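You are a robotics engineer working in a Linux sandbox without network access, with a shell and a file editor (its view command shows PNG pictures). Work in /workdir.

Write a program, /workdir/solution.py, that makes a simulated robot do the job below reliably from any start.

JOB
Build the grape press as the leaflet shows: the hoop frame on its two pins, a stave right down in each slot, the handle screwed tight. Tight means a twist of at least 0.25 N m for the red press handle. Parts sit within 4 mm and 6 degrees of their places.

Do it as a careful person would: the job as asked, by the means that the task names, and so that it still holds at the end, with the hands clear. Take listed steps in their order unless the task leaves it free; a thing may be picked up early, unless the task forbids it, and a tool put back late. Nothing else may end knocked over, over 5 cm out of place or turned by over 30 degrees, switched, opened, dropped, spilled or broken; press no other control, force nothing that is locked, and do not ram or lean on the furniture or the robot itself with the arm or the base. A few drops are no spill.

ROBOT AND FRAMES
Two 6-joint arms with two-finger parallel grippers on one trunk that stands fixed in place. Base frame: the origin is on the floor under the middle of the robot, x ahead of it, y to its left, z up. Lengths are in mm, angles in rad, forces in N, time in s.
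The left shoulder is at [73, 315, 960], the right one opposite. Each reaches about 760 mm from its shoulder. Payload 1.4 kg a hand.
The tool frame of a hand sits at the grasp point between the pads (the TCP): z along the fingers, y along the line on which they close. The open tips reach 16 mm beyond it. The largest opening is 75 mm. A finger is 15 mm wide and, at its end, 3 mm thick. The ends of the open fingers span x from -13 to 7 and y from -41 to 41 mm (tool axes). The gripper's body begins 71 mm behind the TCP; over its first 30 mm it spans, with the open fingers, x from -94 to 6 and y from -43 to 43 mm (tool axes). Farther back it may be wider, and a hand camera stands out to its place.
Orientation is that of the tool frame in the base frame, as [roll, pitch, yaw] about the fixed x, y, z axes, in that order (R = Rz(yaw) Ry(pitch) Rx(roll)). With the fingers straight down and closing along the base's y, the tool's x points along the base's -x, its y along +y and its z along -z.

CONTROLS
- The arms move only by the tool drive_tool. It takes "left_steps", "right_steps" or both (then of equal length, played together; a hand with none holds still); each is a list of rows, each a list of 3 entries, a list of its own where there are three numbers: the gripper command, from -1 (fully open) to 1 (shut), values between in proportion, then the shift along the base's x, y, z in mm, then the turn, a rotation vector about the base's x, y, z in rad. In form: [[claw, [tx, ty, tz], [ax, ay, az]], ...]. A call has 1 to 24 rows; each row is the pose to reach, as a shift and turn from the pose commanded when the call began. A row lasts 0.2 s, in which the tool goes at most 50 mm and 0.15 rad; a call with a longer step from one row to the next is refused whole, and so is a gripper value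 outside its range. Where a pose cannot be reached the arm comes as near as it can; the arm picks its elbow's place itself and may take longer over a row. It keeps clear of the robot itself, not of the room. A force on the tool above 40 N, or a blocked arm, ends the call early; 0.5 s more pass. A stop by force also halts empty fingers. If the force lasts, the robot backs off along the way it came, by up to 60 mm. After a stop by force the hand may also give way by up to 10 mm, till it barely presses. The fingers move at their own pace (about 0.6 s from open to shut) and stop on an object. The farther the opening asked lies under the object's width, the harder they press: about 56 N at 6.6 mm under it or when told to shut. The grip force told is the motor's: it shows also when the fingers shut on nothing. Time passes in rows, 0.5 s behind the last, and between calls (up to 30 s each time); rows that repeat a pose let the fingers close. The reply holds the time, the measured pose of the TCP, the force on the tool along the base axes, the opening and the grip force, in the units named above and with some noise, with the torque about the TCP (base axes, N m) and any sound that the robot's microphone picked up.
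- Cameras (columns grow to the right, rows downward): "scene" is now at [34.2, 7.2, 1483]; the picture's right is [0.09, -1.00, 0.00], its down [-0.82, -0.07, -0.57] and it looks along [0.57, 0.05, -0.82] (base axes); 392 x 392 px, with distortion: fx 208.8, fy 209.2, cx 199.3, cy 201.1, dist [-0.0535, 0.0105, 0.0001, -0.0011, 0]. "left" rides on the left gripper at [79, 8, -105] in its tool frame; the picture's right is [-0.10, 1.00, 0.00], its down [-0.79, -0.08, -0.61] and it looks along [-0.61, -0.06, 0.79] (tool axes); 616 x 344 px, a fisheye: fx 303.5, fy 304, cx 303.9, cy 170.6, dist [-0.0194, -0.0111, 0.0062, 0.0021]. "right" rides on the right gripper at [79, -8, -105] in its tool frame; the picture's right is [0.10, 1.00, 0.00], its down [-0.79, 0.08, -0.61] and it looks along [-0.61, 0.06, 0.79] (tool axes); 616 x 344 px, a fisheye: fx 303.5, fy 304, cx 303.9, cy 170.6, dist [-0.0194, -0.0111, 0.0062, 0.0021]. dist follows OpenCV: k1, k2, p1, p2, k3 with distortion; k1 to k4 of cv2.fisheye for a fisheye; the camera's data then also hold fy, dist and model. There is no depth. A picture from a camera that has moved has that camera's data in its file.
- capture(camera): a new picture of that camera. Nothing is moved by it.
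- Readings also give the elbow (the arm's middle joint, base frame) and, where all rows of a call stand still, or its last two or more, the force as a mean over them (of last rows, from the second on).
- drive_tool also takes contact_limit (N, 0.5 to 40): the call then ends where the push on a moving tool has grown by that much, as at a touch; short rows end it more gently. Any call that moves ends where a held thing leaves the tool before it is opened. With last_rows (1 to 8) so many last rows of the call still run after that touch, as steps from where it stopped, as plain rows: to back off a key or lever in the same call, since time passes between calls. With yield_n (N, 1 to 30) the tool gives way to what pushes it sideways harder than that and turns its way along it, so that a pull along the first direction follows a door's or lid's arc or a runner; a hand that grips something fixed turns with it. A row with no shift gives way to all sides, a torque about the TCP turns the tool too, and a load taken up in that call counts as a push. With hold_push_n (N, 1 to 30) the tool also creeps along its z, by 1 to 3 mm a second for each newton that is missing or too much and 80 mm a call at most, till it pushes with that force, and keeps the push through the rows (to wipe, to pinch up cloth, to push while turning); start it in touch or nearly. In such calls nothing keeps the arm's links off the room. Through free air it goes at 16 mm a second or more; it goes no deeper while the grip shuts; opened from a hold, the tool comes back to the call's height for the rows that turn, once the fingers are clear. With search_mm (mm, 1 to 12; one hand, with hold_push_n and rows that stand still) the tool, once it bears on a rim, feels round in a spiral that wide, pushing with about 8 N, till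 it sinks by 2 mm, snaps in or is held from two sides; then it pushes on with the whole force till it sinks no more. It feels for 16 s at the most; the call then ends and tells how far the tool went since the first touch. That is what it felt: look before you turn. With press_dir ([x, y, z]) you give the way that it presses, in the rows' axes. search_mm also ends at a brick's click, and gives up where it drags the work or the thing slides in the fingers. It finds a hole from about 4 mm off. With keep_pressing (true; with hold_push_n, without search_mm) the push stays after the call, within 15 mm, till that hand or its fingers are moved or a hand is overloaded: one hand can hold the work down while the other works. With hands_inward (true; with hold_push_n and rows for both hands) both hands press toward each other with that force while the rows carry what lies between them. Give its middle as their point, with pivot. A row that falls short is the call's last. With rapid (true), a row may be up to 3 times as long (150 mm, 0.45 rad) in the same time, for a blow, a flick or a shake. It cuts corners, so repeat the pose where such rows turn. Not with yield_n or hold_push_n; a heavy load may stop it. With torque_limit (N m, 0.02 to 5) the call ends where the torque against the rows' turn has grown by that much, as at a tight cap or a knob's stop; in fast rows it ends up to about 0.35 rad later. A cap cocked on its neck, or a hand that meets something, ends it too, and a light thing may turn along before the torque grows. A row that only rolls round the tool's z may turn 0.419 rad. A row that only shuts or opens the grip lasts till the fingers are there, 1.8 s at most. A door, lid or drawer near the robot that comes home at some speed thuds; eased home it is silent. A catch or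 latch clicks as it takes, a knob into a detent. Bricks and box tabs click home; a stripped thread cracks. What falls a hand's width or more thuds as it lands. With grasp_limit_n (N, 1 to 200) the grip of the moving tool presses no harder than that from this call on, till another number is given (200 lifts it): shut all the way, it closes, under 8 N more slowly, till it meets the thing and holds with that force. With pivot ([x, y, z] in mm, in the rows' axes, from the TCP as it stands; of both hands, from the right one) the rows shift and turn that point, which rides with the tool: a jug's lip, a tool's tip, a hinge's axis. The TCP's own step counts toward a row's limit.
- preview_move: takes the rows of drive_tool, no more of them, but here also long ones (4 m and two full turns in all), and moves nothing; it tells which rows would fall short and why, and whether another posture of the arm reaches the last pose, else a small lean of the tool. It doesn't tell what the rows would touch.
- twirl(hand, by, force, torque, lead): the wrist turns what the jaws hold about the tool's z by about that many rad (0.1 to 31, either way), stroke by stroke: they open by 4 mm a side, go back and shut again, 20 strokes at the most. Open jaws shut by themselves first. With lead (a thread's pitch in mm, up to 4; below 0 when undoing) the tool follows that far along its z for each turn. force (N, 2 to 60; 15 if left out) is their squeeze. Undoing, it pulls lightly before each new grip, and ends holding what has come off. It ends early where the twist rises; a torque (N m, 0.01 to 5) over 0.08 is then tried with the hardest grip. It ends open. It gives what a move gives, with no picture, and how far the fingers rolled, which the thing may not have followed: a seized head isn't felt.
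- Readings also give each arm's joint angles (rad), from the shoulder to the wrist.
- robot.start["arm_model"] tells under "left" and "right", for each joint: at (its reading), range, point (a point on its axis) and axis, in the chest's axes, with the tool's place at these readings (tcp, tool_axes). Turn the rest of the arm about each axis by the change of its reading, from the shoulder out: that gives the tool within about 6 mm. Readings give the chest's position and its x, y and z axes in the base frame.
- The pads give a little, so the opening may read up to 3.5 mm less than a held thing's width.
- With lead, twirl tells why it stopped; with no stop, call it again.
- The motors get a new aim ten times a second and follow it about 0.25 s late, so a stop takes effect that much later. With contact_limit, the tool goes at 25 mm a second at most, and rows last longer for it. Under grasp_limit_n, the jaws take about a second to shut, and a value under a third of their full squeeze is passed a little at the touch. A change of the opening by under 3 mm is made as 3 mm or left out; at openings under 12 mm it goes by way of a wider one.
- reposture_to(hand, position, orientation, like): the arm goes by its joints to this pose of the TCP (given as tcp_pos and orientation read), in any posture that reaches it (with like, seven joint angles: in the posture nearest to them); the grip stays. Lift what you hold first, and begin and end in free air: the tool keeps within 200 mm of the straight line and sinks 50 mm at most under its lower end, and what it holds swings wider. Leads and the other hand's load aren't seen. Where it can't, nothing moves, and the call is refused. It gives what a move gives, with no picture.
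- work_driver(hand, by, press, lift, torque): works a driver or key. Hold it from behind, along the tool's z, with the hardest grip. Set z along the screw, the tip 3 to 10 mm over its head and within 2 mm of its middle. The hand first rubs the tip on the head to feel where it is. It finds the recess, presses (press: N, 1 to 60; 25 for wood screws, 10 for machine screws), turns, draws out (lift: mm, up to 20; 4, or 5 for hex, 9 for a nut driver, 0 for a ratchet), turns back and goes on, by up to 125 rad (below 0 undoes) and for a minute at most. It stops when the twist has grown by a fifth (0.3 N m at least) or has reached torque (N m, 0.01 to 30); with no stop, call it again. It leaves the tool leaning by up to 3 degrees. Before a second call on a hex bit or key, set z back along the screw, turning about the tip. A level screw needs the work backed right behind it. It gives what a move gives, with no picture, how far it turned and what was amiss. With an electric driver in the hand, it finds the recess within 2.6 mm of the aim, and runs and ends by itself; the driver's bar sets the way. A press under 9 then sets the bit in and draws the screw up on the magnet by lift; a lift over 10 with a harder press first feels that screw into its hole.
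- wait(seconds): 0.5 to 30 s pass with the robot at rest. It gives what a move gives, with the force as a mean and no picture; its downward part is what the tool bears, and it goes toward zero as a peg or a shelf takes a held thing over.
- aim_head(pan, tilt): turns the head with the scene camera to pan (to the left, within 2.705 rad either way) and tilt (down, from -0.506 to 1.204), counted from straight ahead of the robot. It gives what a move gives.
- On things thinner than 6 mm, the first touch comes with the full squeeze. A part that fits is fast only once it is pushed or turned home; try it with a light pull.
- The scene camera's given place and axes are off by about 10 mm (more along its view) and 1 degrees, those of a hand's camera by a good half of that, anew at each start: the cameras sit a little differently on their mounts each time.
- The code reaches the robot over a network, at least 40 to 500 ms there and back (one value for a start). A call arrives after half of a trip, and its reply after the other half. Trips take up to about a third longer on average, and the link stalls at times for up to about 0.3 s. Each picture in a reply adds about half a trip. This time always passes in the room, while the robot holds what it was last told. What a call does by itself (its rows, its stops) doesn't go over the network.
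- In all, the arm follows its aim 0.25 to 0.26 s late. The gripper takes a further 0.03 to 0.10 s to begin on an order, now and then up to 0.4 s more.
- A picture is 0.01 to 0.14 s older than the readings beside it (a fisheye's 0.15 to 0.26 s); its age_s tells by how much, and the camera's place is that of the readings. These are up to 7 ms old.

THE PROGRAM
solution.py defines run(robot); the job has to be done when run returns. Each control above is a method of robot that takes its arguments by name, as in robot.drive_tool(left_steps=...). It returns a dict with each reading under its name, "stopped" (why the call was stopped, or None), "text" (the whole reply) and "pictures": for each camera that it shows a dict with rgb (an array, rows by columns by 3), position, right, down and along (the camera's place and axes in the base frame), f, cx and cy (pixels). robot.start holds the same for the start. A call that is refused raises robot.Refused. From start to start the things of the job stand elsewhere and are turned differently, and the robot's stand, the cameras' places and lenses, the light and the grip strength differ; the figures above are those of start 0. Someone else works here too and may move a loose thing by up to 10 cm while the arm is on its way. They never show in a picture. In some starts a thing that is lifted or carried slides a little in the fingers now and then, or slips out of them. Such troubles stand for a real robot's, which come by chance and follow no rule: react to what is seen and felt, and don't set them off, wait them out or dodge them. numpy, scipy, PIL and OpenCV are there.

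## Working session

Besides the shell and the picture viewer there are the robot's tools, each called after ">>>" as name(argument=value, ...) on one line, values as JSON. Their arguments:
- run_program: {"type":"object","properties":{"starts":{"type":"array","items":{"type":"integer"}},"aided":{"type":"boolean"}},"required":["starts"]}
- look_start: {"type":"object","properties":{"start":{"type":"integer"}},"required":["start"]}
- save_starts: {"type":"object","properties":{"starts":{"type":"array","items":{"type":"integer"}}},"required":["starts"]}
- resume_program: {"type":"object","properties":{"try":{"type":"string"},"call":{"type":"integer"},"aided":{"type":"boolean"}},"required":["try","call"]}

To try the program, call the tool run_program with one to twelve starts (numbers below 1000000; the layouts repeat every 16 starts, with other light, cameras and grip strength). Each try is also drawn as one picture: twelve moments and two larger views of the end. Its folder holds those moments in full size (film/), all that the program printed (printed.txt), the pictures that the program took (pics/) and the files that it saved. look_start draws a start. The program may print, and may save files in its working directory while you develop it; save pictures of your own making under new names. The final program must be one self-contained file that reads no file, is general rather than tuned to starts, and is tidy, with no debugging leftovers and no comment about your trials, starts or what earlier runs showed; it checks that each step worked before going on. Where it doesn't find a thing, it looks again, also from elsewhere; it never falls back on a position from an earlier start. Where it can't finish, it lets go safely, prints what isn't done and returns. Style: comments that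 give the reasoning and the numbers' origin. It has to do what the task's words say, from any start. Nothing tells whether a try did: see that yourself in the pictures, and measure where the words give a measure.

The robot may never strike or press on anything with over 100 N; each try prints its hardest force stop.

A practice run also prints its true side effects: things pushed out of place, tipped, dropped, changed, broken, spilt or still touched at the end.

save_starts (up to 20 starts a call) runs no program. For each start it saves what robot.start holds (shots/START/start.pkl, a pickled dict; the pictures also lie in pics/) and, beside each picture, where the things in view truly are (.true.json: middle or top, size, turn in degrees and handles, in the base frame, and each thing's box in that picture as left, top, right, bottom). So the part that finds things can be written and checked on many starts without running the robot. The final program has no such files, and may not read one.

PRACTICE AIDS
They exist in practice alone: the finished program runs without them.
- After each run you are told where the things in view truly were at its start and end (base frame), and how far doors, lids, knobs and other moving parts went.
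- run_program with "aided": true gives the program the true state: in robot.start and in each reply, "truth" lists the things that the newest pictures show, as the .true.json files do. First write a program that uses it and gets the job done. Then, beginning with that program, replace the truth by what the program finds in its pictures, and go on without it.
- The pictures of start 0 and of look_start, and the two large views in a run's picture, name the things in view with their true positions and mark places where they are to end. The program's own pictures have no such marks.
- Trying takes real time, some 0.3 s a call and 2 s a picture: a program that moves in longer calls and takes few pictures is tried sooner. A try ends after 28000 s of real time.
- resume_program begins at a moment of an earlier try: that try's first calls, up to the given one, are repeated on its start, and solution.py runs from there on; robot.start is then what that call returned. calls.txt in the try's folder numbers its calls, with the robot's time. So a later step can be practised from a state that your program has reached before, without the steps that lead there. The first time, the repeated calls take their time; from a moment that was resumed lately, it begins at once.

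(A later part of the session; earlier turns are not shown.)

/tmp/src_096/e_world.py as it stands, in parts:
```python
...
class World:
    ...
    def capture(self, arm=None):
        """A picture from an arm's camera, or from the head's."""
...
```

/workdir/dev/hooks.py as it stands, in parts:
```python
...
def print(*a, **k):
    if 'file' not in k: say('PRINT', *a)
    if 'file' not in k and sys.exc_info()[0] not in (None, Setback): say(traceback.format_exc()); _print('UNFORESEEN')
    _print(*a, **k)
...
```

View /workdir/dev/m.png

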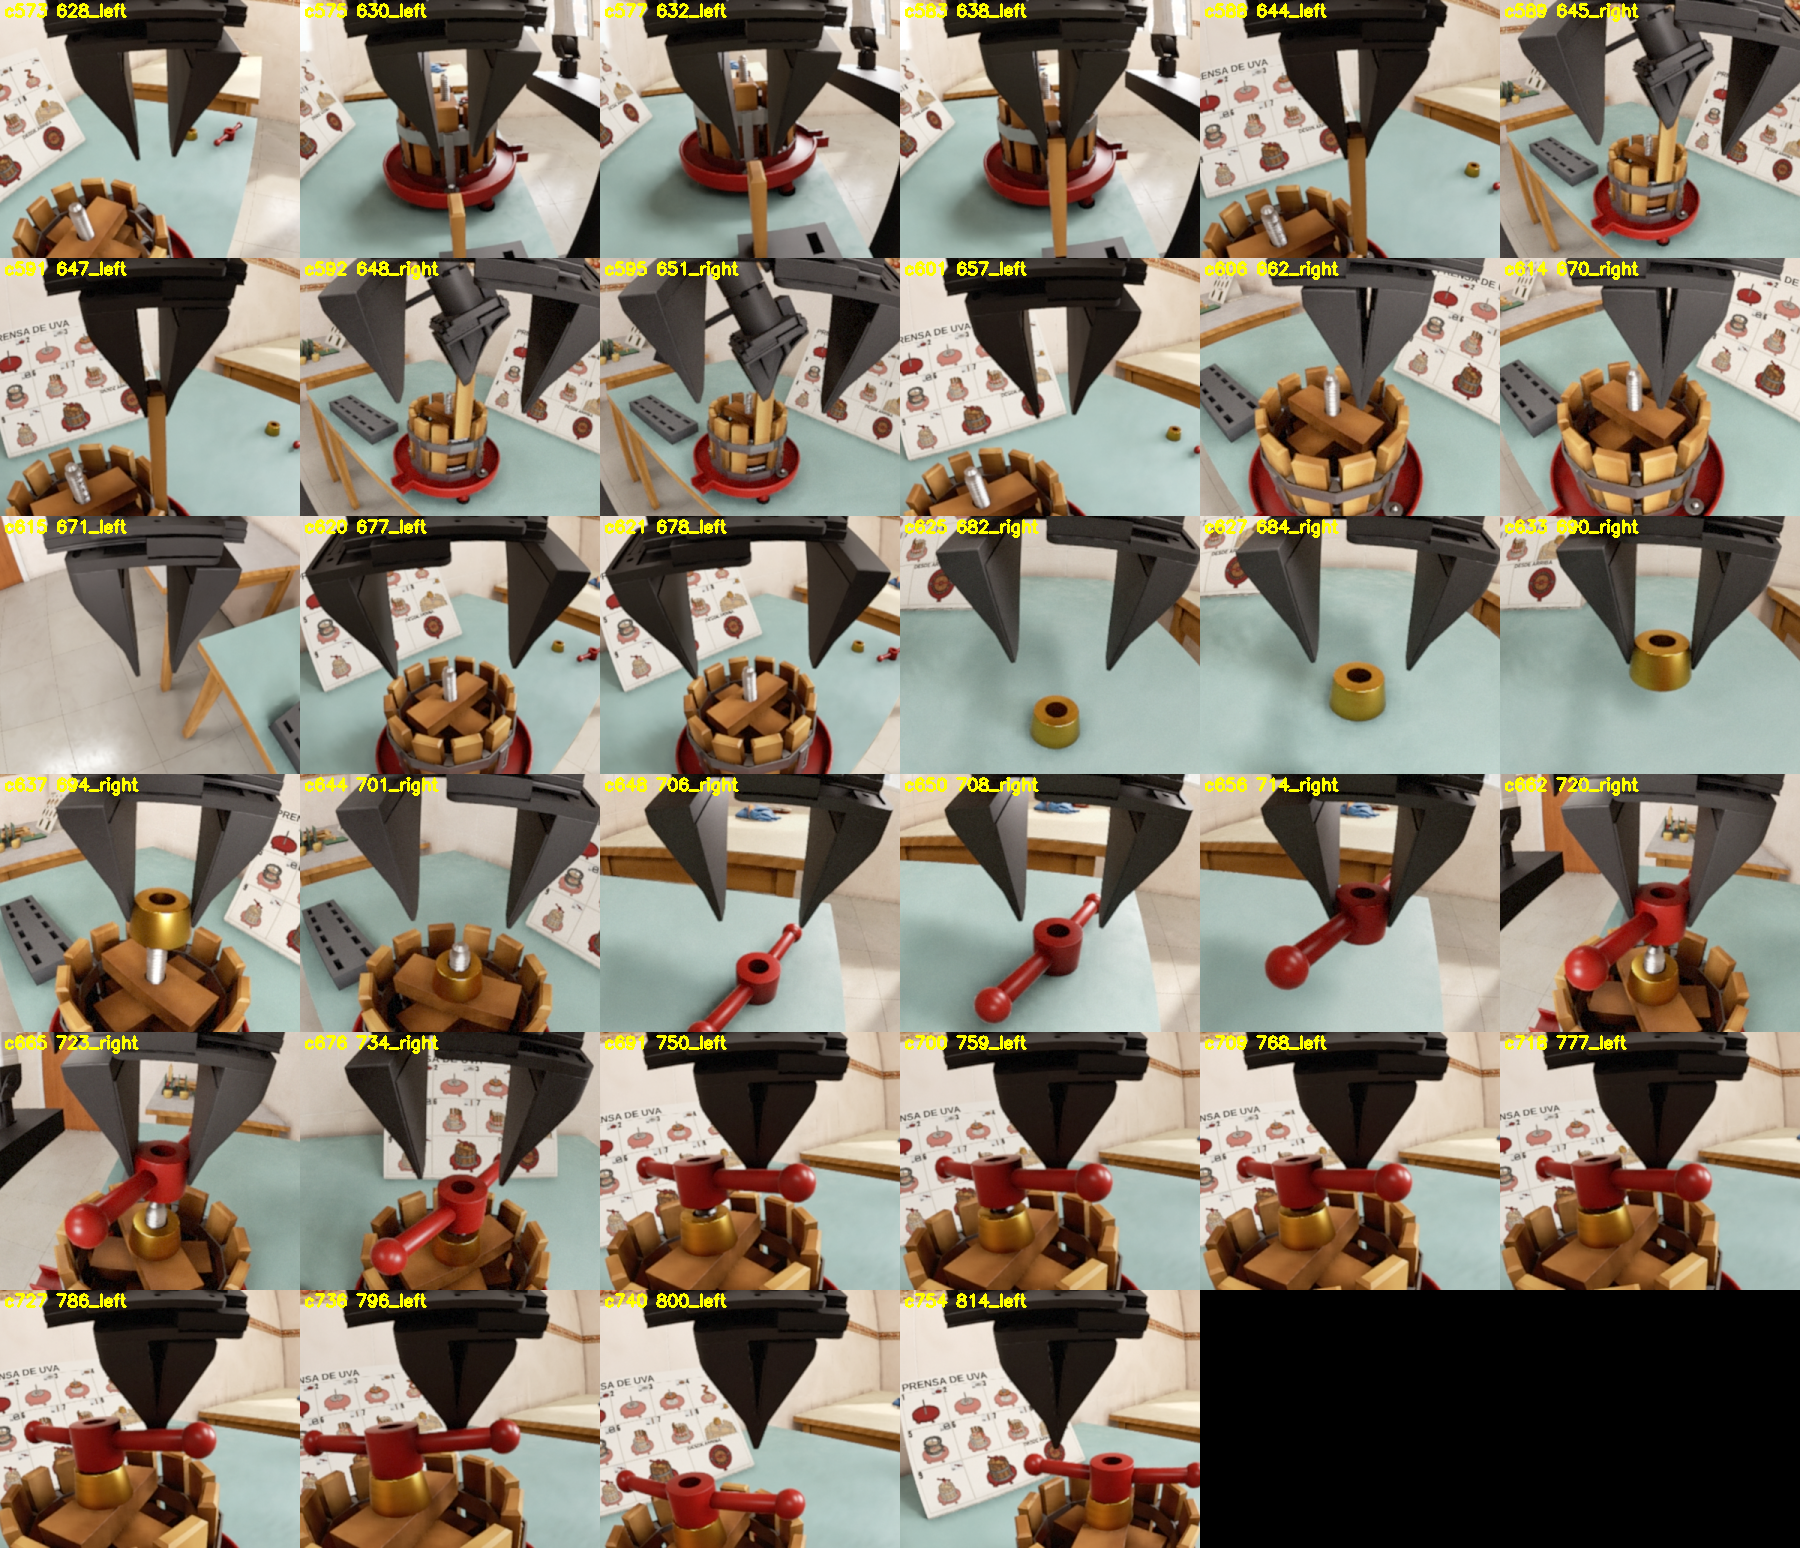

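```bash
cd /workdir && python - <<'E'
import cv2,numpy as np
ims=[]
for n in ['678_left','694_right','701_right','720_right','723_right','734_right']:
    im=cv2.imread(f'runs/097_start360/pics/{n}.png')[::-1,::-1][100:,150:450]
    im=(255*(im/255.)**.7).astype(np.uint8)
    im=cv2.resize(im,None,fx=2,fy=2,interpolation=cv2.INTER_CUBIC)
    cv2.putText(im,n,(4,16),0,.55,(0,255,255),2); ims.append(im)
cv2.imwrite('dev/m.png',np.vstack([np.hstack(ims[:3]),np.hstack(ims[3:])]))
E
sed -n 634,648p runs/097_start360/calls.txt; cat src/g_hands.py | sed -n 1,420p
```

```text
634 1236.5 s drive_tool
635 1239.7 s drive_tool
636 1242.8 s drive_tool
637 1242.8 s capture
638 1245.8 s drive_tool
639 1247.7 s drive_tool
640 1249.1 s drive_tool
641 1250.2 s drive_tool
642 1251.4 s drive_tool
643 1253.2 s drive_tool
644 1253.3 s capture
645 1255.6 s drive_tool
646 1260.3 s drive_tool
647 1264.7 s drive_tool
648 1264.8 s capture


# ----------------------------------------------------------------------------------------------
# Handling the parts
# ----------------------------------------------------------------------------------------------

class Hands:
    """Moving about, looking, taking and putting. One arm works at a time; the other waits aside."""

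    def __init__(self, robot):
        self.world = World(robot)
        self.arms, self.parked, self.grip = self.world.arms, set(), None
        self.back = np.inf  # how far ahead the base stood at first: the leaflet stands behind that
        self.vacated = np.zeros(3)  # where the last part was taken from
        self.lost_at = []  # the spot over which a part last slipped out, if one has

    def nearest_arm(self, point):
        return min(self.arms, key=lambda arm: arm.distance(point))

    def other(self, arm):
        return self.arms[1 - self.arms.index(arm)]

    def park(self, arm):
        """Folds the arm to its own side, out of the head camera's view of the job."""
        if arm not in self.parked:
            arm.resync()
            side = np.sign(arm.axis[1])
            azimuth = side * max(1.25, 1.3 + side * self.world.ahead)
            goal = joints_for(arm.side, pose(tool_axes(azimuth, 0.0), arm.axis + 230.0 * toward(azimuth) + 1020.0 * UP))
            arm.follow(Room(self.world, arm).route(goal, arm.width, pace=45.0))
            self.parked.add(arm)

    def travel(self, arm, T, opening=None, alone=True):
        if alone:
            self.park(self.other(arm))
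        self.parked.discard(arm)
        arm.resync()
        if opening is not None and opening < arm.width - 5.0:
            arm.open_to(opening)  # not on the way, where the spindle or a stave may be passing between the fingers
        path = Room(self.world, arm).route(arm.solve(T), max(arm.width, opening or 0.0))
        if opening is not None:
            arm.aim_grip(opening)
        arm.settle(T, path, rounds=1)

    def viewpoints(self, arm, target, distances, tilts=(-0.25, 0.0, 0.2, 0.4, 0.55)):
        """Poses, the best first, from which the arm's camera sees the target between or under the fingers."""
        room, options = Room(self.world, arm, ignore=[idle for idle in self.arms if idle.load is None]), []
        for far, swing, tilt in itertools.product(distances, (0.0, -0.4, 0.4, -0.8, 0.8, -1.4, 1.4), tilts):
            R = tool_axes(bearing(target - arm.axis) + swing, tilt)
            T = pose(R, target - R @ (CAMERA + far * unit([-0.4, 0.0, 0.9])))
            cost = awkwardness(arm, [T]) + 0.3 * tilt + 0.4 * (tilt < 0.0) + 0.004 * abs(far - distances[0])
            if (cost < np.inf and arm.distance(T[:3, 3]) > 200.0 and T[:3, 3] @ toward(self.world.ahead) < self.back + 100.0
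                    and room.gap(T, OPEN) >= room.AMPLE):
                options.append((cost, swing, T))
        options.sort(key=lambda option: option[0])
        swings = [swing for _, swing, _ in options]
        return [T for k, (_, swing, T) in enumerate(options) if swing not in swings[:k]]

    def inspect(self, arm, target, distances=(330.0, 280.0, 400.0)):
        """Goes to one viewpoint after the other, for as long as the caller wants more."""
        for T in self.viewpoints(arm, target, distances):
            self.travel(arm, T, OPEN)
            yield T

    def see(self, arm, part, hanging=0.0):
        """Measures a part from where the arm is, or else from elsewhere."""
        T, covariance = part.local.copy(), self.world.filter.own_doubt(part).copy()
        elsewhere = (looker for looker in (arm, self.other(arm)) for _ in self.inspect(looker, part.middle, (260.0, 330.0)))
        for looker in itertools.chain([arm], itertools.islice(elsewhere, 3)):
            seen = self.world.look(looker, part, hanging=hanging)[1]
            mistaken = part.kind in ('stave', 'block') and part.match <= WOOD_MATCH
            mistaken |= part.kind == 'block' and abs(part.local[2, 3] - T[2, 3]) > hanging + 6.0  # fitted to the edges of another in the stack
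            if part in seen and (part.parent is None or part.parent in seen) and not mistaken:
                return
            if part.parent is not None:
                self.world.put(part, part.parent.T @ T, part.parent, covariance)
        if part.kind == 'stave':
            self.world.forget(part)
        raise Setback(f'the {part.kind} is not to be seen where it should be')

    def expect(self, part, place, turn=0.0):
        """Notes a part as lying in its place, with the doubt of one that has just been let go."""
        self.world.put(part, spun(pose_of(place), turn), place.parent, doubt(1.0, 0.0, 0.0, 3.0) if place.parent is None else doubt(0.6, 2.0, 1.0, 3.0))

    def placed(self, kind, place):
        """The part that is in the place, or None."""
        apart = {part: np.abs(part.local[:3, 3] - place.local[:3, 3]) for part in self.world.all(kind) if part.parent is place.parent}
        return next((part for part, d in apart.items() if max(d[:2]) < 15.0 and (kind != 'block' or d[2] < 9.0)), None)

    def sight(self, arm, part):
        """Looks at a part that is about to be touched. Returns how far it is from where it was thought to be."""
        kind, was = part.kind, apply(inv(arm.T) @ part.T, part.shape.box)
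        self.world.filter.widen(part, doubt(1.0, 0.0, 0.0, 1.0))
        seen = self.world.look(arm, part)[1]
        there = part in seen or (part.parent in seen and part.seen < ENOUGH_POINTS)
        if not there:
            self.world.sure.discard(part)
            self.see(arm, part)
        if part.kind != kind:
            raise Setback(f'the {part.name} does not lie as it seemed to')
        return np.linalg.norm(apply(inv(arm.T) @ part.T, part.shape.box) - was, axis=1).max() if there else np.inf

    def take(self, part, place):
        """Takes the part with a grip that suits its place, and lifts it. Returns the Grip, or None if none suits."""
        world = self.world
        for _ in range(4):
            grip = choose_grip(world, self.arms, part, place)
            if grip is None:
                return None
            arm = grip.arm

            def tool(lift):
                return shifted(spun(part.T, grip.turn) @ grip.G, lift * UP)

            self.travel(arm, tool(55.0), grip.hold.opening)
            if self.sight(arm, part) > 25.0:
                continue
            over = part.shape.box[1, 2] - grip.hold.tips + 9.0
            arm.settle(tool(over), arm.line(tool(over), 15.0), rounds=1)
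            if self.sight(arm, part) < 10.0:
                break
        else:
            raise Setback(f'the {part.kind} does not stay put')
        arm.settle(tool(over))
        if arm.slide(-over * UP, 9.0, insist=2.0)[2] < -6.0:
            arm.slide(over * UP)
            raise Setback(f'the fingers came down on the {part.kind}')
        arm.open_to(0.0)
        if not -5.0 < arm.width - grip.hold.width < 3.0:
            arm.open_to(grip.hold.opening)
            arm.slide(over * UP)
            if part.kind == 'frame' and part.parent is None:  # the fingers may have met another side than they were meant to
                world.unturned.add(part)
            raise Setback(f'the fingers missed the {part.kind}')
        # The pads centre and square the part; along them it stays as it stood.
        slip = step_between(np.eye(4), inv(arm.T) @ spun(part.T, grip.turn) @ grip.G) * [1, 0, 1, 0, 1, 0]
        held = moved(np.eye(4), slip) @ inv(grip.G)
        # A part that is taken out of the press again must come all the way up.
        lift = 55.0 if part.parent is not place.parent or part.parent is None else max(pose_of(place)[2, 3] + place.entry - part.at[2], 20.0)
        arm.load, self.grip, self.vacated = part, grip, part.at
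        world.put(part, arm.T @ held, arm, doubt_in_fingers(part, held, 1.0, 0.025, 0.01))
        arm.slide(lift * UP)
        self.check_load(arm)
        return grip

    def check_load(self, arm):
        """Looks, and measures how the load sits in the fingers. Returns what was seen."""
        part = arm.load
        seen = self.world.look(arm, part)[1]
        if part not in seen:
            raise Setback(f'the {part.kind} is not in the fingers as it was')
        return seen

    @staticmethod
    def tool_over(grip, place, lift):
        return shifted(spun(pose_of(place), grip.place_turn), lift * UP) @ place.tipped @ inv(grip.arm.load.local)

    def post_watcher(self, arm):
        """Has the other arm look from the side at the foot of the arm's load. Returns it, or None if it has no such view."""
        watcher, foot, options = self.other(arm), arm.load.at, []
        for T in self.viewpoints(watcher, foot, (390.0, 450.0, 520.0), (0.4, 0.55, 0.7, 0.85)):
            way = bearing(foot - apply(T, CAMERA))
            if np.sign(arm.axis[1]) * wrap(way - bearing(foot - arm.axis)) > 0.6:  # on its own side of the forearm
                # It sees best what goes across its view, and a load swings across the line on which the fingers close.
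                options.append((0.15 * len(options) - abs(toward(way) @ arm.T[:3, 1]), T))
        for _, T in sorted(options, key=lambda option: option[0]):
            with contextlib.suppress(Setback):
                self.travel(watcher, T, OPEN, alone=False)
                return watcher
        return None

    def bring_over(self, grip, place, watcher, offset=(0.0, 0.0, 0.0)):
        """Holds the load truly over its place, but for the offset."""
        arm = grip.arm
        for _ in range(3):
            self.check_load(arm)
            if watcher is not None:
                self.world.look(watcher, arm.load)
            T = shifted(self.tool_over(grip, place, place.entry), offset)
            far = np.linalg.norm(step_between(arm.T, T) * [1, 1, 1, 100, 100, 100])
            if far > 40.0:
                self.travel(arm, T, alone=False)
            else:
                arm.settle(T, arm.line(T, 12.0) if far > 8.0 else ())
            if far < 4.0:
                break

    def enter(self, grip, place, depth):
        """Carries the load over and lowers it by the depth. Where it meets a rim or glances off, it comes up and is
        aimed anew, with the other arm watching. Returns that arm, if it does."""
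        arm, part, watcher = grip.arm, grip.arm.load, None
        stave = part.kind == 'stave'
        # Beyond a lean of 28 degrees, a hand's camera sees neither a tall load's foot nor what is under it.
        blind = part.kind in ('stave', 'frame') and place.parent is not None and -grip.G[2, 2] < np.cos(np.radians(28))
        over = self.tool_over(grip, place, place.entry)
        # A load goes no higher than its way needs, for from high up it would bounce off the table. A stave topples from any height.
        if place.parent is not None and not stave:
            arm.follow(Room(self.world, arm).low_stretch(arm.solve(over), arm.width), hold=0)
        self.travel(arm, over)
        # The looks are good to about 1 mm, which is also a slot's play; later tries feel round the aim.
        for tries, (x, y) in enumerate([(0, 0), (0, 0), (0, -1.5), (0, 1.5), (-1.5, 0), (1.5, 0), (0, -3), (0, 3)]):
            if watcher is None and (tries or blind):
                watcher = self.post_watcher(arm)
            self.bring_over(grip, place, watcher, pose_of(place)[:3, :3] @ [x, y, 0.0])
            short = arm.slide(-depth * UP, 6.0, insist=1.0)
            if stave:  # turned by 3 degrees, it jams in the slot's mouth
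                short = arm.wiggle(part.at)
            astray = stave and np.hypot(*short[:2]) > 3.5
            if stave and watcher is not None and part in self.world.look(watcher, part)[1]:
                astray = np.hypot(*(part.at - pose_of(place)[:3, 3])[:2]) > 6.0  # beside the hoop, it is 13 mm off
            if short[2] > -8.0 and not astray:
                return watcher
            arm.slide(depth * UP)
        raise Setback(f'the {part.kind} does not go in')

    def find_pins(self, grip, place, watcher):
        """Gets the frame onto its pins. Held from one side, it may bind on them, and then sinks when it is wiggled or
        let go. Where it stays higher than that, it comes up, is aimed anew and turned a little."""
        arm = grip.arm
        for turn, binding in ((0.0, 9.0), (0.04, 13.0), (-0.04, 13.0), (0.0, 13.0), (0.0, 16.0)):
            if arm.wiggle(place.parent.at)[2] > -binding:
                return
            arm.slide(40.0 * UP)
            self.bring_over(grip._replace(place_turn=grip.place_turn + turn), place._replace(entry=40.0), watcher)
            arm.slide(-40.0 * UP, 6.0, insist=1.0)
        raise Setback('the frame does not go on its pins')

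    def put(self, grip, place):
        """Lowers the load into its place as far as the hand has room, and lets go."""
        arm = grip.arm
        watcher = self.enter(grip, place, 26.0)
        room, release = Room(self.world, arm), place.slack
        for lift in np.arange(place.slack, -0.1, -2.0):
            poses = [self.tool_over(grip, place, lift - down) for down in (0.0, 4.0)]
            if awkwardness(arm, poses) == np.inf or min(room.gap(T, grip.hold.opening) for T in poses) < 2.5:
                break
            release = lift
        with contextlib.suppress(Setback):  # the load is guided by now, and what becomes of it will be seen
            arm.slide((release + 26.0 - place.entry) * UP, 10.0, insist=2.0)
        if arm.load.kind == 'frame' and place.parent is not None:
            self.find_pins(grip, place, watcher)
        self.let_go(grip, place)

    def let_go(self, grip, place):
        arm, part = grip.arm, grip.arm.load
        clear = max(self.tool_over(grip, place, max(place.entry, 45.0))[2, 3], pose_of(place)[2, 3] + part.shape.box[1, 2] + 35.0)
        arm.load = None
        self.expect(part, place, grip.place_turn)
        arm.follow([arm.aim])
        arm.open_to(min(grip.hold.opening, grip.hold.width + place.play))
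        arm.rise(clear - arm.pose_at(arm.aim)[2, 3])
        self.see(arm, part, hanging=place.entry - 10.0)

    def touch(self, part, options, width, ignore=()):
        """Puts the fingertips on the part in the best of the options, which a function gives by what is known
        then (see choose_touch). Returns the arm and its shift; or None if there is no way."""
        for _ in range(4):
            chosen, planned = choose_touch(self.world, options(), width, ignore), part.T
            if chosen is None:
                return None
            arm, T, shift = chosen
            self.travel(arm, shifted(T, 45.0 * UP), width)
            if self.sight(arm, part) < 20.0:
                T = shifted(T, apply(part.T @ inv(planned), T[:3, 3]) - T[:3, 3] + 45.0 * UP)
                arm.settle(T, rounds=2)
                arm.slide(-45.0 * UP, 10.0, insist=2.0)
                return arm, shift
        raise Setback(f'the {part.kind} does not stay put')

    def lift_off(self, arm, part, gone, turn_doubt):
        """Lifts the fingertips from a part that they have drawn about that far, and looks where it has got to."""
        self.world.put(part, shifted(part.T, gone * [1, 1, 0]), None, doubt(12.0, 0.0, 0.0, turn_doubt))
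        arm.rise(55.0)
        self.see(arm, part)


class Mover(Hands):
    """Finding things, and getting them within reach."""

    def __init__(self, robot):
        super().__init__(robot)
        self.top = None  # the outline within which things may be put

    def free_places(self, part, shunned=()):
        """Rows of x, y and yaw at which the part can lie on the table, clear of other things and the shunned outlines."""
        grid, rows = np.mgrid[-200.0:800.0:15.0, -900.0:900.0:15.0].reshape(2, -1).T, []
        own = np.linalg.norm(grid - (part.at if part.parent is None else self.vacated)[:2], axis=1) < 16.0
        grid = grid[(depth_in(self.top, grid) > 20.0) & (own | (grid @ toward(self.world.ahead)[:2] < self.back))]
        for yaw in yaws(20, 180) if ALIKE[part.name] is BOTH_WAYS else (0.0,):
            outline = turned(hull(np.concatenate(part.shape.corners)), yaw)
            spots = grid[depth_in(self.top, grid[:, None] + outline).min(1) > 8.0]
            for taken in [*shunned] + [other.footprint() for other in self.world.standing() if other is not part]:
                spots = spots[depth_in(taken[:, None] - outline, spots) < -15.0]
            rows.append(np.c_[spots, np.full(len(spots), yaw)])
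        return np.concatenate(rows)

    def free_pockets(self, arms):
        free = [place for place in pockets(self.world.one('rack')) if self.placed('stave', place) is None]
        return sorted(free, key=lambda place: max(arm.distance(pose_of(place)[:3, 3]) for arm in arms))

    def spare_places(self, part, arms, shunned=()):
        """Some unlike places, the handiest for the arms first, at which to leave the part for a while."""
        if part.kind == 'stave':
            return self.free_pockets(arms)
        rows, chosen = self.free_places(part, shunned), []
        # An arm works best at about 430 mm from its axis, with the fingers heading away from that; or across, to swing a stave up.
        best = bearing((rows[:, :2] - arms[0].axis[:2]).T) + np.pi / 2 * (part.kind == 'lying stave')
        headings = rows[:, 2] - best + np.array([[hold.heading] for hold in HOLDS[part.kind]])
        off = (np.max([np.abs(arm.distance(rows) - 430.0) for arm in arms], 0)
               + 100.0 * np.abs(wrap(headings, np.pi)).min(0) * (ALIKE[part.name] is BOTH_WAYS))
        for x, y, yaw in rows[np.argsort(off)]:
            if len(chosen) < 30 and all(np.hypot(x - a, y - b) + 60.0 * abs(wrap(yaw - c, np.pi)) > 40.0 for a, b, c in chosen):
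                chosen.append((x, y, yaw))
        return [Place(None, upright(x, y, TABLE_Z, yaw), 30.0, 0.0, ALIKE[part.kind]) for x, y, yaw in chosen]

    def set_aside(self, part, place, shunned=()):
        """Lays the part where it can be taken anew for the place. Returns whether there was such a spot."""
        world, goal = self.world, part.T if place is None else pose_of(place)
        takers = sorted((arm for arm in self.arms if choose_grip(world, [arm], part, None)), key=lambda arm: arm.distance(goal[:3, 3]))
        for giver in sorted(self.arms, key=lambda arm: arm.distance(goal[:3, 3])) if takers else ():
            for between in self.spare_places(part, [giver, takers[0]], shunned):
                grip = self.take(part, between) if choose_grip(world, [giver], part, place, where=pose_of(between)) else None
                if grip is not None:
                    self.put(grip, between)
                    return True
        return False

    def clear_around(self, part):
        """Lays aside the nearest other part that may keep a hand from this one. Returns whether it did."""
        inward = unit((self.nearest_arm(part.at).axis - part.at)[:2])
        needed = hull([part.footprint() + along * inward + 50.0 * toward(a)[:2] for along in (0.0, 110.0) for a in yaws(45, 360)])
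        others = [other for other in self.world.standing() if other is not part and other.kind in HOLDS
                  and depth_in(needed[:, None] - other.footprint(), np.zeros(2)) > 0.0]
        return any(self.set_aside(other, None, [needed]) for other in sorted(others, key=lambda other: np.linalg.norm(other.at - part.at)))

    def drag(self, part):
        """Draws a small part nearer with shut fingers. Returns whether there was a way."""
        def options():
            outward = bearing(part.at - self.nearest_arm(part.at).axis)
            shifts = np.array([-far * toward(outward + swing) for far in (75.0, 50.0, 25.0) for swing in np.arange(-1.2, 1.3, 0.3)])
            costs = shifts @ toward(outward) / 60.0 + 2.0 * (np.linalg.norm(shifts, axis=1) < 30.0)  # the shortest is for tight spots
            for other, hit in in_the_way(self.world, part, shifts).items():
                costs[hit] += 1.5 if other.kind in SMALL else np.inf  # small parts are just nudged along
            return [(costs[k] + cost, T, shifts[k]) for k in np.argsort(costs)[:8] if costs[k] < np.inf
                    for cost, T in drag_poses(part, outward, shifts[k])]

        touched = self.touch(part, options, 0.0, ignore=[part]) if part.kind in SMALL else None
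        if touched is None:
            return False
        arm, shift = touched
        start, began = arm.pose_at(arm.aim), arm.at
        # The tips press down with 4 N, and lead by the 2 N at which such a part then slides.
        press, pull = (wrench_of(force, start[:3, :3] @ TIPS) for force in (-4.0 * UP, 2.2 * unit(shift)))
        with contextlib.suppress(Setback):  # if the part sticks, what has been gained is kept
            arm.follow([arm.aim] * 3, press, hold=0)
            arm.follow([arm.aim, *arm.line(shifted(start, shift), 8.0)], press + pull)
        arm.follow([arm.solve(shifted(start, (arm.at - began) * [1, 1, 0]))], hold=0)
        self.lift_off(arm, part, arm.at - began, 25.0)
        return True

    def pull(self, base, goal):
        """Pinches a wall on that side of the base, and slides the base to the goal. Returns whether there was a way."""
        def options():
            shift = (goal - base.at) * [1, 1, 0]
            # Held off its line of travel, the base would swing round.
            offs = [abs(wrap(np.arctan2(hold.y, hold.x) + base.yaw - bearing(shift))) for hold in WALLS]
            # Pads that sit askew on the wall creep off it, so they are trusted for a short way only.
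            short = shift * min(1.0, 50.0 / np.linalg.norm(shift))
            return [(1.5 * off + 0.3 * tilt + 2.0 * abs(sideways), base.T @ tool_on(hold, tilt, sideways), short if sideways else shift)
                    for hold, off in zip(WALLS, offs) if off < 0.5 for tilt in TILTS[:7] for sideways in (0.0, -0.15, 0.15, -0.3, 0.3)]

        touched = self.touch(base, options, 19.0)
        if touched is None:
            return False
        arm, shift = touched
        way, began, rest = unit(shift), arm.at, np.inf
        arm.open_to(0.0)
        with contextlib.suppress(Setback):  # if the base sticks, what has been gained is kept
            while 1.0 < arm.width < 12.0:
                # The base slides at about 17 N, which stretch the arm by 6 mm. Asked for 26 N, the tool creeps 4 mm a row.
                before, rest = rest, (began + shift - arm.at) @ way + 6.0
                if not 6.0 < rest < before - 2.0:
                    break
                if before == np.inf:
                    arm.follow([arm.aim] * 3, wrench_of(10.0 * way - 2.0 * UP), hold=0)
                arm.drive(np.zeros((int(np.clip(rest / 4.0, 3, 14)), 6)), hold_push_n=26.0, press_dir=way.tolist())
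        arm.resync()
        gone = arm.at - began
        arm.open_to(19.0)
        self.world.unturned.add(base)
        self.lift_off(arm, base, gone, 8.0)
        return True

    def fetch(self, parts, place):
        """Takes one of the parts with a grip that suits the place. If there is none, they or their neighbours are first moved."""
        # Beyond 680 mm the arm is nearly straight, and too unsure to grip.
        for _ in range(3):
            if self.nearest_arm(parts[0].at).distance(parts[0].at) < 680.0 or not self.drag(parts[0]):
                break
        for _ in range(9):
            for part in parts:
                grip = self.take(part, place)
                if grip is not None:
                    return grip
            stuck = [part for part in parts if not choose_grip(self.world, self.arms, part, None)]
            if any(self.set_aside(part, place) for part in parts) or any(map(self.drag, stuck)) or any(map(self.clear_around, stuck)):
                continue
            if parts[0].kind != 'block' or len(place.turns) > 2:
                break
            # Fingers lean only along a block, so a place across the arm may be out of reach. It goes on askew, to be turned later.
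            place = place._replace(turns=np.r_[BOTH_WAYS - 0.35, BOTH_WAYS + 0.35])
        for part in stuck:  # they may have been seen wrongly, and will be sought anew
            self.world.forget(part)
        raise Setback(f'no grip gets a {parts[0].kind} to its place')

    def stand_up(self, stave):
        """Takes a stave that lies on the table, and stands it in the rack."""
        world, tipped = self.world, inv(SHAPES['stave'].resting(FELLED))
        free = [place._replace(tipped=tipped) for place in self.free_pockets([self.nearest_arm(stave.at)])]
        place = next((place for place in free if choose_grip(world, self.arms, stave, place)), free[-1])
```

View /workdir/dev/m.png

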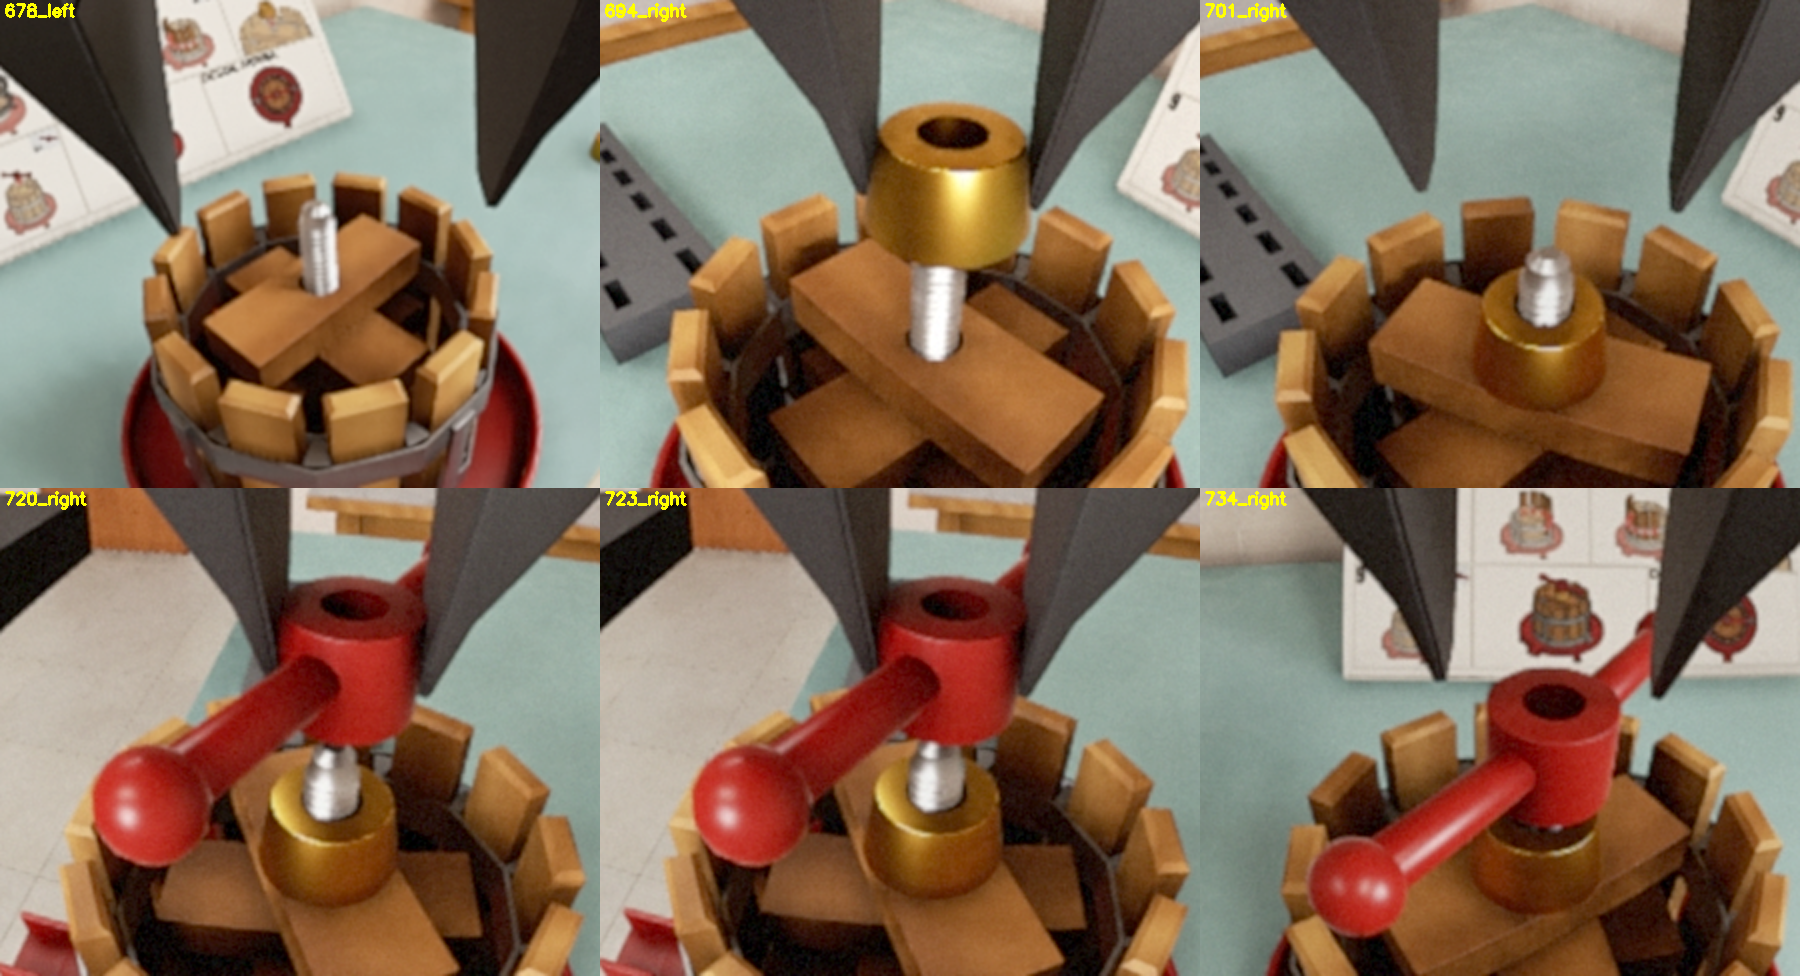

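```bash
cd /workdir && grep -n "'collar'" src/*.py | head -20 && sed -n '/def open_to/,/def rise/p' src/d_arm.py | head -90 && cat > solution.py <<'E'
import numpy as np
def show(r, tag):
    print(tag, r.get('right_tcp_pos'), r.get('right_orientation'), r.get('right_force'), r.get('right_grip_width'))
    t = r.get('truth')
    if t:
        items = t if isinstance(t, list) else sum([v if isinstance(v, list) else [v] for v in t.values()], [])
        for x in items:
            s = str(x)
            if 'block' in s or 'collar' in s:
                print('   ', s[:200])
def run(robot):
    show(robot.start, 'start')
    r = robot.capture(camera='right'); show(r, 'before')
    w = r['right_grip_width'] if 'right_grip_width' in r else 33
    for k in (4, 8, 14, 20):
        r = robot.drive_tool(right_steps=[[1 - 2 * (w + k) / 75.0, [0, 0, 0], [0, 0, 0]]] * 2)
        r = robot.capture(camera='right'); show(r, 'open %d' % k)
E
```

```text
src/c_parts.py:16:WEIGHTS = {'strainer': 1.0, 'board': 1.3, 'block': 0.4, 'frame': 4.0, 'stave': 0.2, 'collar': 1.4, 'handle': 1.2}
src/c_parts.py:154:SHAPES = {'base': base_shape(), 'frame': frame_shape(), 'block': block_shape(), 'collar': collar_shape(),
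src/c_parts.py:163:               'upturned collar': SHAPES['collar'].laid(rot_y(np.pi), (7.0, 19.0)),
src/c_parts.py:164:               'lying collar': SHAPES['collar'].laid(rot_y(np.pi / 2 + 0.2), (12.0, 22.0)),
src/e_world.py:63:LOOSE = ('base', 'rack', 'frame', 'board', 'strainer', 'block', 'block', 'block', 'collar', 'handle')  # large ones first
src/e_world.py:64:SMALL = ('strainer', 'board', 'block', 'collar', 'handle')
src/e_world.py:256:        if body.name in ('collar', 'handle') and body.name in self.dropped and view.fisheye:
src/f_plan.py:23:         'collar': [Hold(0.0, 0.0, 0.0, 8.0, 36.8, 56.0)],
src/f_plan.py:37:ALIKE = {'strainer': ANY_WAY, 'board': ANY_WAY, 'collar': ANY_WAY,  # the turns that leave a part looking the same
src/f_plan.py:42:HUBS = {'strainer': (15.8, 22.0), 'board': (20.0, 30.0), 'collar': (15.6, 22.0), 'handle': (HANDLE_HUB, 25.7)}
src/h_job.py:10:PRESS_AT = {'strainer': (24.0, 3.4), 'board': (28.0, 15.4), 'block': (20.0, 18.0), 'collar': (13.0, 22.0), 'frame': (74.0, FRAME_TOP)}
src/h_job.py:352:                + [('blocks in line', self.line_up, (3,)), ('collar', self.stack, ('collar', 140.0)), ('handle', self.start_handle, ()),
    def open_to(self, width):
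        self.aim_grip(width)
        self.send([self.commanded] * 2)
```

>>> resume_program(try="097_start360", call=641, aided=true)

```text
start 360: the program ran to its end; ended at 1256 s after 9 calls; force stops 0; side effects: none; picture: runs/098_start360/film.png
truly, at the start (base frame, mm): grape press base middle [584.0, 41.0, 830.0], turned -92.0 degrees; steel strainer middle [594.0, -207.0, 751.0], turned -77.0 degrees; round pressing board middle [620.0, -389.0, 755.0], turned -74.0 degrees; pressing block middle [441.0, -275.0, 749.0], turned -46.0 degrees; pressing block middle [453.0, -162.0, 749.0], turned -115.0 degrees; pressing block middle [384.0, -103.0, 749.0], turned -92.0 degrees; brass thrust collar middle [489.0, -405.0, 751.0], turned 98.0 degrees; slotted hoop frame middle [588.0, 312.0, 782.0], turned -87.0 degrees; oak stave middle [371.0, 436.0, 802.0], turned -86.0 degrees; oak stave middle [374.0, 394.0, 802.0], turned -86.0 degrees; oak stave middle [377.0, 352.0, 802.0], turned -86.0 degrees; oak stave middle [380.0, 310.0, 802.0], turned -86.0 degrees; oak stave middle [384.0, 268.0, 802.0], turned -86.0 degrees; oak stave middle [387.0, 226.0, 802.0], turned -86.0 degrees; oak stave middle [423.0, 440.0, 802.0], turned -86.0 degrees; oak stave middle [426.0, 398.0, 802.0], turned -86.0 degrees
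truly, at the end (base frame, mm): grape press base middle [436.0, 20.0, 830.0], turned -88.0 degrees; steel strainer middle [445.0, 20.0, 785.0], turned -42.0 degrees; round pressing board middle [447.0, 19.0, 811.0], turned -29.0 degrees; pressing block middle [446.0, 21.0, 853.0], turned 5.0 degrees; pressing block middle [446.0, 19.0, 835.0], turned -88.0 degrees; pressing block middle [447.0, 20.0, 871.0], turned -63.0 degrees; brass thrust collar middle [446.0, 20.0, 891.0], turned 149.0 degrees; slotted hoop frame middle [447.0, 21.0, 816.0], turned -88.0 degrees; oak stave middle [449.0, -48.0, 832.0], turned -178.0 degrees; oak stave middle [507.0, -11.0, 832.0], turned -118.0 degrees; oak stave middle [505.0, 56.0, 832.0], turned 122.0 degrees; oak stave middle [444.0, 88.0, 832.0], turned -178.0 degrees; oak stave middle [387.0, 53.0, 832.0], turned -118.0 degrees; oak stave middle [389.0, -15.0, 832.0], turned -58.0 degrees; oak stave middle [483.0, -37.0, 832.0], turned -148.0 degrees; oak stave middle [514.0, 23.0, 832.0], turned -88.0 degrees
 'tilt': 0, 'foot_top_z': [880.0, 902.0]}
open 4 None None None None
    {'name': 'pressing block', 'centre': [446.0, 21.0, 853.0], 'size': [96.0, 34.0, 18.0], 'yaw': 5.0, 'tilt': 0, 'foot_top_z': [844.0, 862.0]}
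    {'name': 'pressing block', 'centre': [446.0, 19.0, 835.0], 'size': [96.0, 34.0, 18.0], 'yaw': -88.0, 'tilt': 0, 'foot_top_z': [826.0, 844.0]}
    {'name': 'pressing block', 'centre': [447.0, 20.0, 871.0], 'size': [96.0, 34.0, 18.0], 'yaw': -63.0, 'tilt': 0, 'foot_top_z': [862.0, 880.0]}
    {'name': 'brass thrust collar', 'centre': [446.0, 20.0, 891.0], 'size': [40.0, 40.0, 22.0], 'yaw': 149.0, 'tilt': 0, 'foot_top_z': [880.0, 902.0]}
open 8 None None None None
    {'name': 'pressing block', 'centre': [446.0, 21.0, 853.0], 'size': [96.0, 34.0, 18.0], 'yaw': 5.0, 'tilt': 0, 'foot_top_z': [844.0, 862.0]}
    {'name': 'pressing block', 'centre': [446.0, 19.0, 835.0], 'size': [96.0, 34.0, 18.0], 'yaw': -88.0, 'tilt': 0, 'foot_top_z': [826.0, 844.0]}
    {'name': 'pressing block', 'centre': [447.0, 20.0, 871.0], 'size': [96.0, 34.0, 18.0], 'yaw': -63.0, 'tilt': 0, 'foot_top_z': [862.0, 880.0]}
    {'name': 'brass thrust collar', 'centre': [446.0, 20.0, 891.0], 'size': [40.0, 40.0, 22.0], 'yaw': 149.0, 'tilt': 0, 'foot_top_z': [880.0, 902.0]}
open 14 None None None None
    {'name': 'pressing block', 'centre': [446.0, 21.0, 853.0], 'size': [96.0, 34.0, 18.0], 'yaw': 5.0, 'tilt': 0, 'foot_top_z': [844.0, 862.0]}
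    {'name': 'pressing block', 'centre': [446.0, 19.0, 835.0], 'size': [96.0, 34.0, 18.0], 'yaw': -88.0, 'tilt': 0, 'foot_top_z': [826.0, 844.0]}
    {'name': 'pressing block', 'centre': [447.0, 20.0, 871.0], 'size': [96.0, 34.0, 18.0], 'yaw': -63.0, 'tilt': 0, 'foot_top_z': [862.0, 880.0]}
    {'name': 'brass thrust collar', 'centre': [446.0, 20.0, 891.0], 'size': [40.0, 40.0, 22.0], 'yaw': 149.0, 'tilt': 0, 'foot_top_z': [880.0, 902.0]}
open 20 None None None None
    {'name': 'pressing block', 'centre': [446.0, 21.0, 853.0], 'size': [96.0, 34.0, 18.0], 'yaw': 5.0, 'tilt': 0, 'foot_top_z': [844.0, 862.0]}
    {'name': 'pressing block', 'centre': [446.0, 19.0, 835.0], 'size': [96.0, 34.0, 18.0], 'yaw': -88.0, 'tilt': 0, 'foot_top_z': [826.0, 844.0]}
    {'name': 'pressing block', 'centre': [447.0, 20.0, 871.0], 'size': [96.0, 34.0, 18.0], 'yaw': -63.0, 'tilt': 0, 'foot_top_z': [862.0, 880.0]}
    {'name': 'brass thrust collar', 'centre': [446.0, 20.0, 891.0], 'size': [40.0, 40.0, 22.0], 'yaw': 149.0, 'tilt': 0, 'foot_top_z': [880.0, 902.0]}
```

```bash
cd /workdir && cp /tmp/solution_096.py solution.py
```

```text
(no output)
```

```bash
cd /workdir && head -16 runs/098_start360/printed.txt; ls runs/098_start360/pics | grep png | tail -12; sed -n 10,40p src/f_plan.py; sed -n '/    def slide/,/    def wiggle/p' src/d_arm.py
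```

```text
start [442.2, 22.3, 905.0] [3.142, 0.431, -2.373] [1.3, 0.5, 0.1] 35.6
    {'name': 'pressing block', 'centre': [447.0, 21.0, 853.0], 'size': [96.0, 34.0, 18.0], 'yaw': 1.0, 'tilt': 0, 'foot_top_z': [844.0, 862.0]}
    {'name': 'pressing block', 'centre': [446.0, 19.0, 835.0], 'size': [96.0, 34.0, 18.0], 'yaw': -88.0, 'tilt': 0, 'foot_top_z': [826.0, 844.0]}
    {'name': 'pressing block', 'centre': [448.0, 21.0, 871.0], 'size': [96.0, 34.0, 18.0], 'yaw': -86.0, 'tilt': 0, 'foot_top_z': [862.0, 880.0]}
    {'name': 'brass thrust collar', 'centre': [446.0, 20.0, 891.0], 'size': [40.0, 40.0, 22.0], 'yaw': 149.0, 'tilt': 0, 'foot_top_z': [880.0, 902.0]}
before None None None None
    {'name': 'pressing block', 'centre': [447.0, 21.0, 853.0], 'size': [96.0, 34.0, 18.0], 'yaw': 1.0, 'tilt': 0, 'foot_top_z': [844.0, 862.0]}
    {'name': 'pressing block', 'centre': [446.0, 19.0, 835.0], 'size': [96.0, 34.0, 18.0], 'yaw': -88.0, 'tilt': 0, 'foot_top_z': [826.0, 844.0]}
    {'name': 'pressing block', 'centre': [448.0, 21.0, 871.0], 'size': [96.0, 34.0, 18.0], 'yaw': -86.0, 'tilt': 0, 'foot_top_z': [862.0, 880.0]}
    {'name': 'brass thrust collar', 'centre': [446.0, 20.0, 891.0], 'size': [40.0, 40.0, 22.0], 'yaw': 149.0, 'tilt': 0, 'foot_top_z': [880.0, 902.0]}
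open 4 None None None None
    {'name': 'pressing block', 'centre': [446.0, 21.0, 853.0], 'size': [96.0, 34.0, 18.0], 'yaw': 5.0, 'tilt': 0, 'foot_top_z': [844.0, 862.0]}
    {'name': 'pressing block', 'centre': [446.0, 19.0, 835.0], 'size': [96.0, 34.0, 18.0], 'yaw': -88.0, 'tilt': 0, 'foot_top_z': [826.0, 844.0]}
    {'name': 'pressing block', 'centre': [447.0, 20.0, 871.0], 'size': [96.0, 34.0, 18.0], 'yaw': -63.0, 'tilt': 0, 'foot_top_z': [862.0, 880.0]}
    {'name': 'brass thrust collar', 'centre': [446.0, 20.0, 891.0], 'size': [40.0, 40.0, 22.0], 'yaw': 149.0, 'tilt': 0, 'foot_top_z': [880.0, 902.0]}
open 8 None None None None
700_right.png
702_right.png
704_right.png
706_right.png
708_right.png


def frame_hold(angle, way):
    """By the side of the upper hoop at this angle, the fingers heading that way along it (degrees). If it can be helped,
    that is a side without a post, and the inner finger doesn't lean over an end of the top block."""
    post = 3.4 * (angle % 90 == 0)
    cost = 3.0 if (angle, way) in ((30, 90), (150, -90)) else post
    return Hold(np.radians(angle + way), *((SLOT_AT + post / 2) * toward(np.radians(angle))[:2]), 63.0, 16.0 + post, 28.0 + post, cost)


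HOLDS = {'strainer': [Hold(0.0, 0.0, 0.0, 7.0, 31.6, 50.0)],
         'board': [Hold(0.0, 0.0, 0.0, 18.5, 40.0, 58.0)],
         'block': [Hold(0.0, x, 0.0, 5.0, 34.0, 48.0, 0.01 * abs(x)) for x in (0.0, -24.0)],
         'collar': [Hold(0.0, 0.0, 0.0, 8.0, 36.8, 56.0)],
         'handle': [Hold(heading, 0.0, 0.0, 7.0, 31.0, 47.0) for heading in (0.0, -0.45, 0.45)],
         'stave': [Hold(0.0, 0.0, 0.0, 98.0, STAVE_THICKNESS, 20.0), Hold(np.pi / 2, 0.0, 0.0, 98.0, STAVE_WIDTH, 35.0)],
         'frame': [frame_hold(angle, way) for angle in range(0, 180, 30) for way in (-90, 90)],
         'lying stave': [Hold(heading, x, 0.0, 2.5, STAVE_WIDTH, 40.0, 0.01 * (40.0 - x)) for heading in (0.0, np.pi) for x in (40.0, 20.0, 0.0)],
         'upturned collar': [Hold(heading, 0.0, 0.0, 11.0, 40.0, 56.0) for heading in (0.0, np.pi)],  # both by the wide rim
         'lying collar': [Hold(heading, -10.0, 0.0, 11.0, 40.0, 56.0) for heading in (0.0, np.pi)],
         'upturned handle': [Hold(heading, 0.0, 0.0, 16.5, 31.0, 47.0) for heading in (0.0, np.pi)],  # both by the foot, closing along the rods
         'lying handle': [Hold(heading, x, 0.0, 11.0, 31.0, 47.0) for heading, x in ((0.0, -14.0), (np.pi, -11.5))]}
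# The base is only slid, by a side of its spout or by its wall.
WALLS = ([Hold(np.pi / 2, side * SPOUT_SIDE, -126.0, PAN_FLOOR + 3.0, 3.0, 18.0) for side in (-1, 1)]
         + [Hold(angle + way * np.pi / 2, *((PAN_RADIUS - 2.0) * toward(angle)[:2]), PAN_FLOOR + 3.0, 4.0, 20.0)
            for angle in np.radians(np.arange(-70, 251, 10)) for way in (-1, 1)])
ANY_WAY, BOTH_WAYS = yaws(12, 360), yaws(180, 360)
ALIKE = {'strainer': ANY_WAY, 'board': ANY_WAY, 'collar': ANY_WAY,  # the turns that leave a part looking the same
         'block': BOTH_WAYS, 'handle': BOTH_WAYS, 'stave': BOTH_WAYS, 'frame': BOTH_WAYS,
         'lying stave': BOTH_WAYS, 'upturned collar': ANY_WAY, 'lying collar': (0.0,), 'upturned handle': BOTH_WAYS, 'lying handle': (0.0,)}
# For dragging a part: the radius and the height of its flat top, and those of its hub.
    def slide(self, by, pace=12.0, insist=0.0):
        """Shifts the tool straight; returns by how much it falls short, as a vector."""
        self.follow(self.line(shifted(self.pose_at(self.aim), by), pace))
        self.insist(insist)
        return self.shortfall()

    def swing(self, point, turn):
        """Turns the tool about the upright through the point."""
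        about = upright(*point)
        self.follow(self.line(spun(about, turn) @ inv(about) @ self.pose_at(self.aim), 7.0))

    def wiggle(self, point):
```

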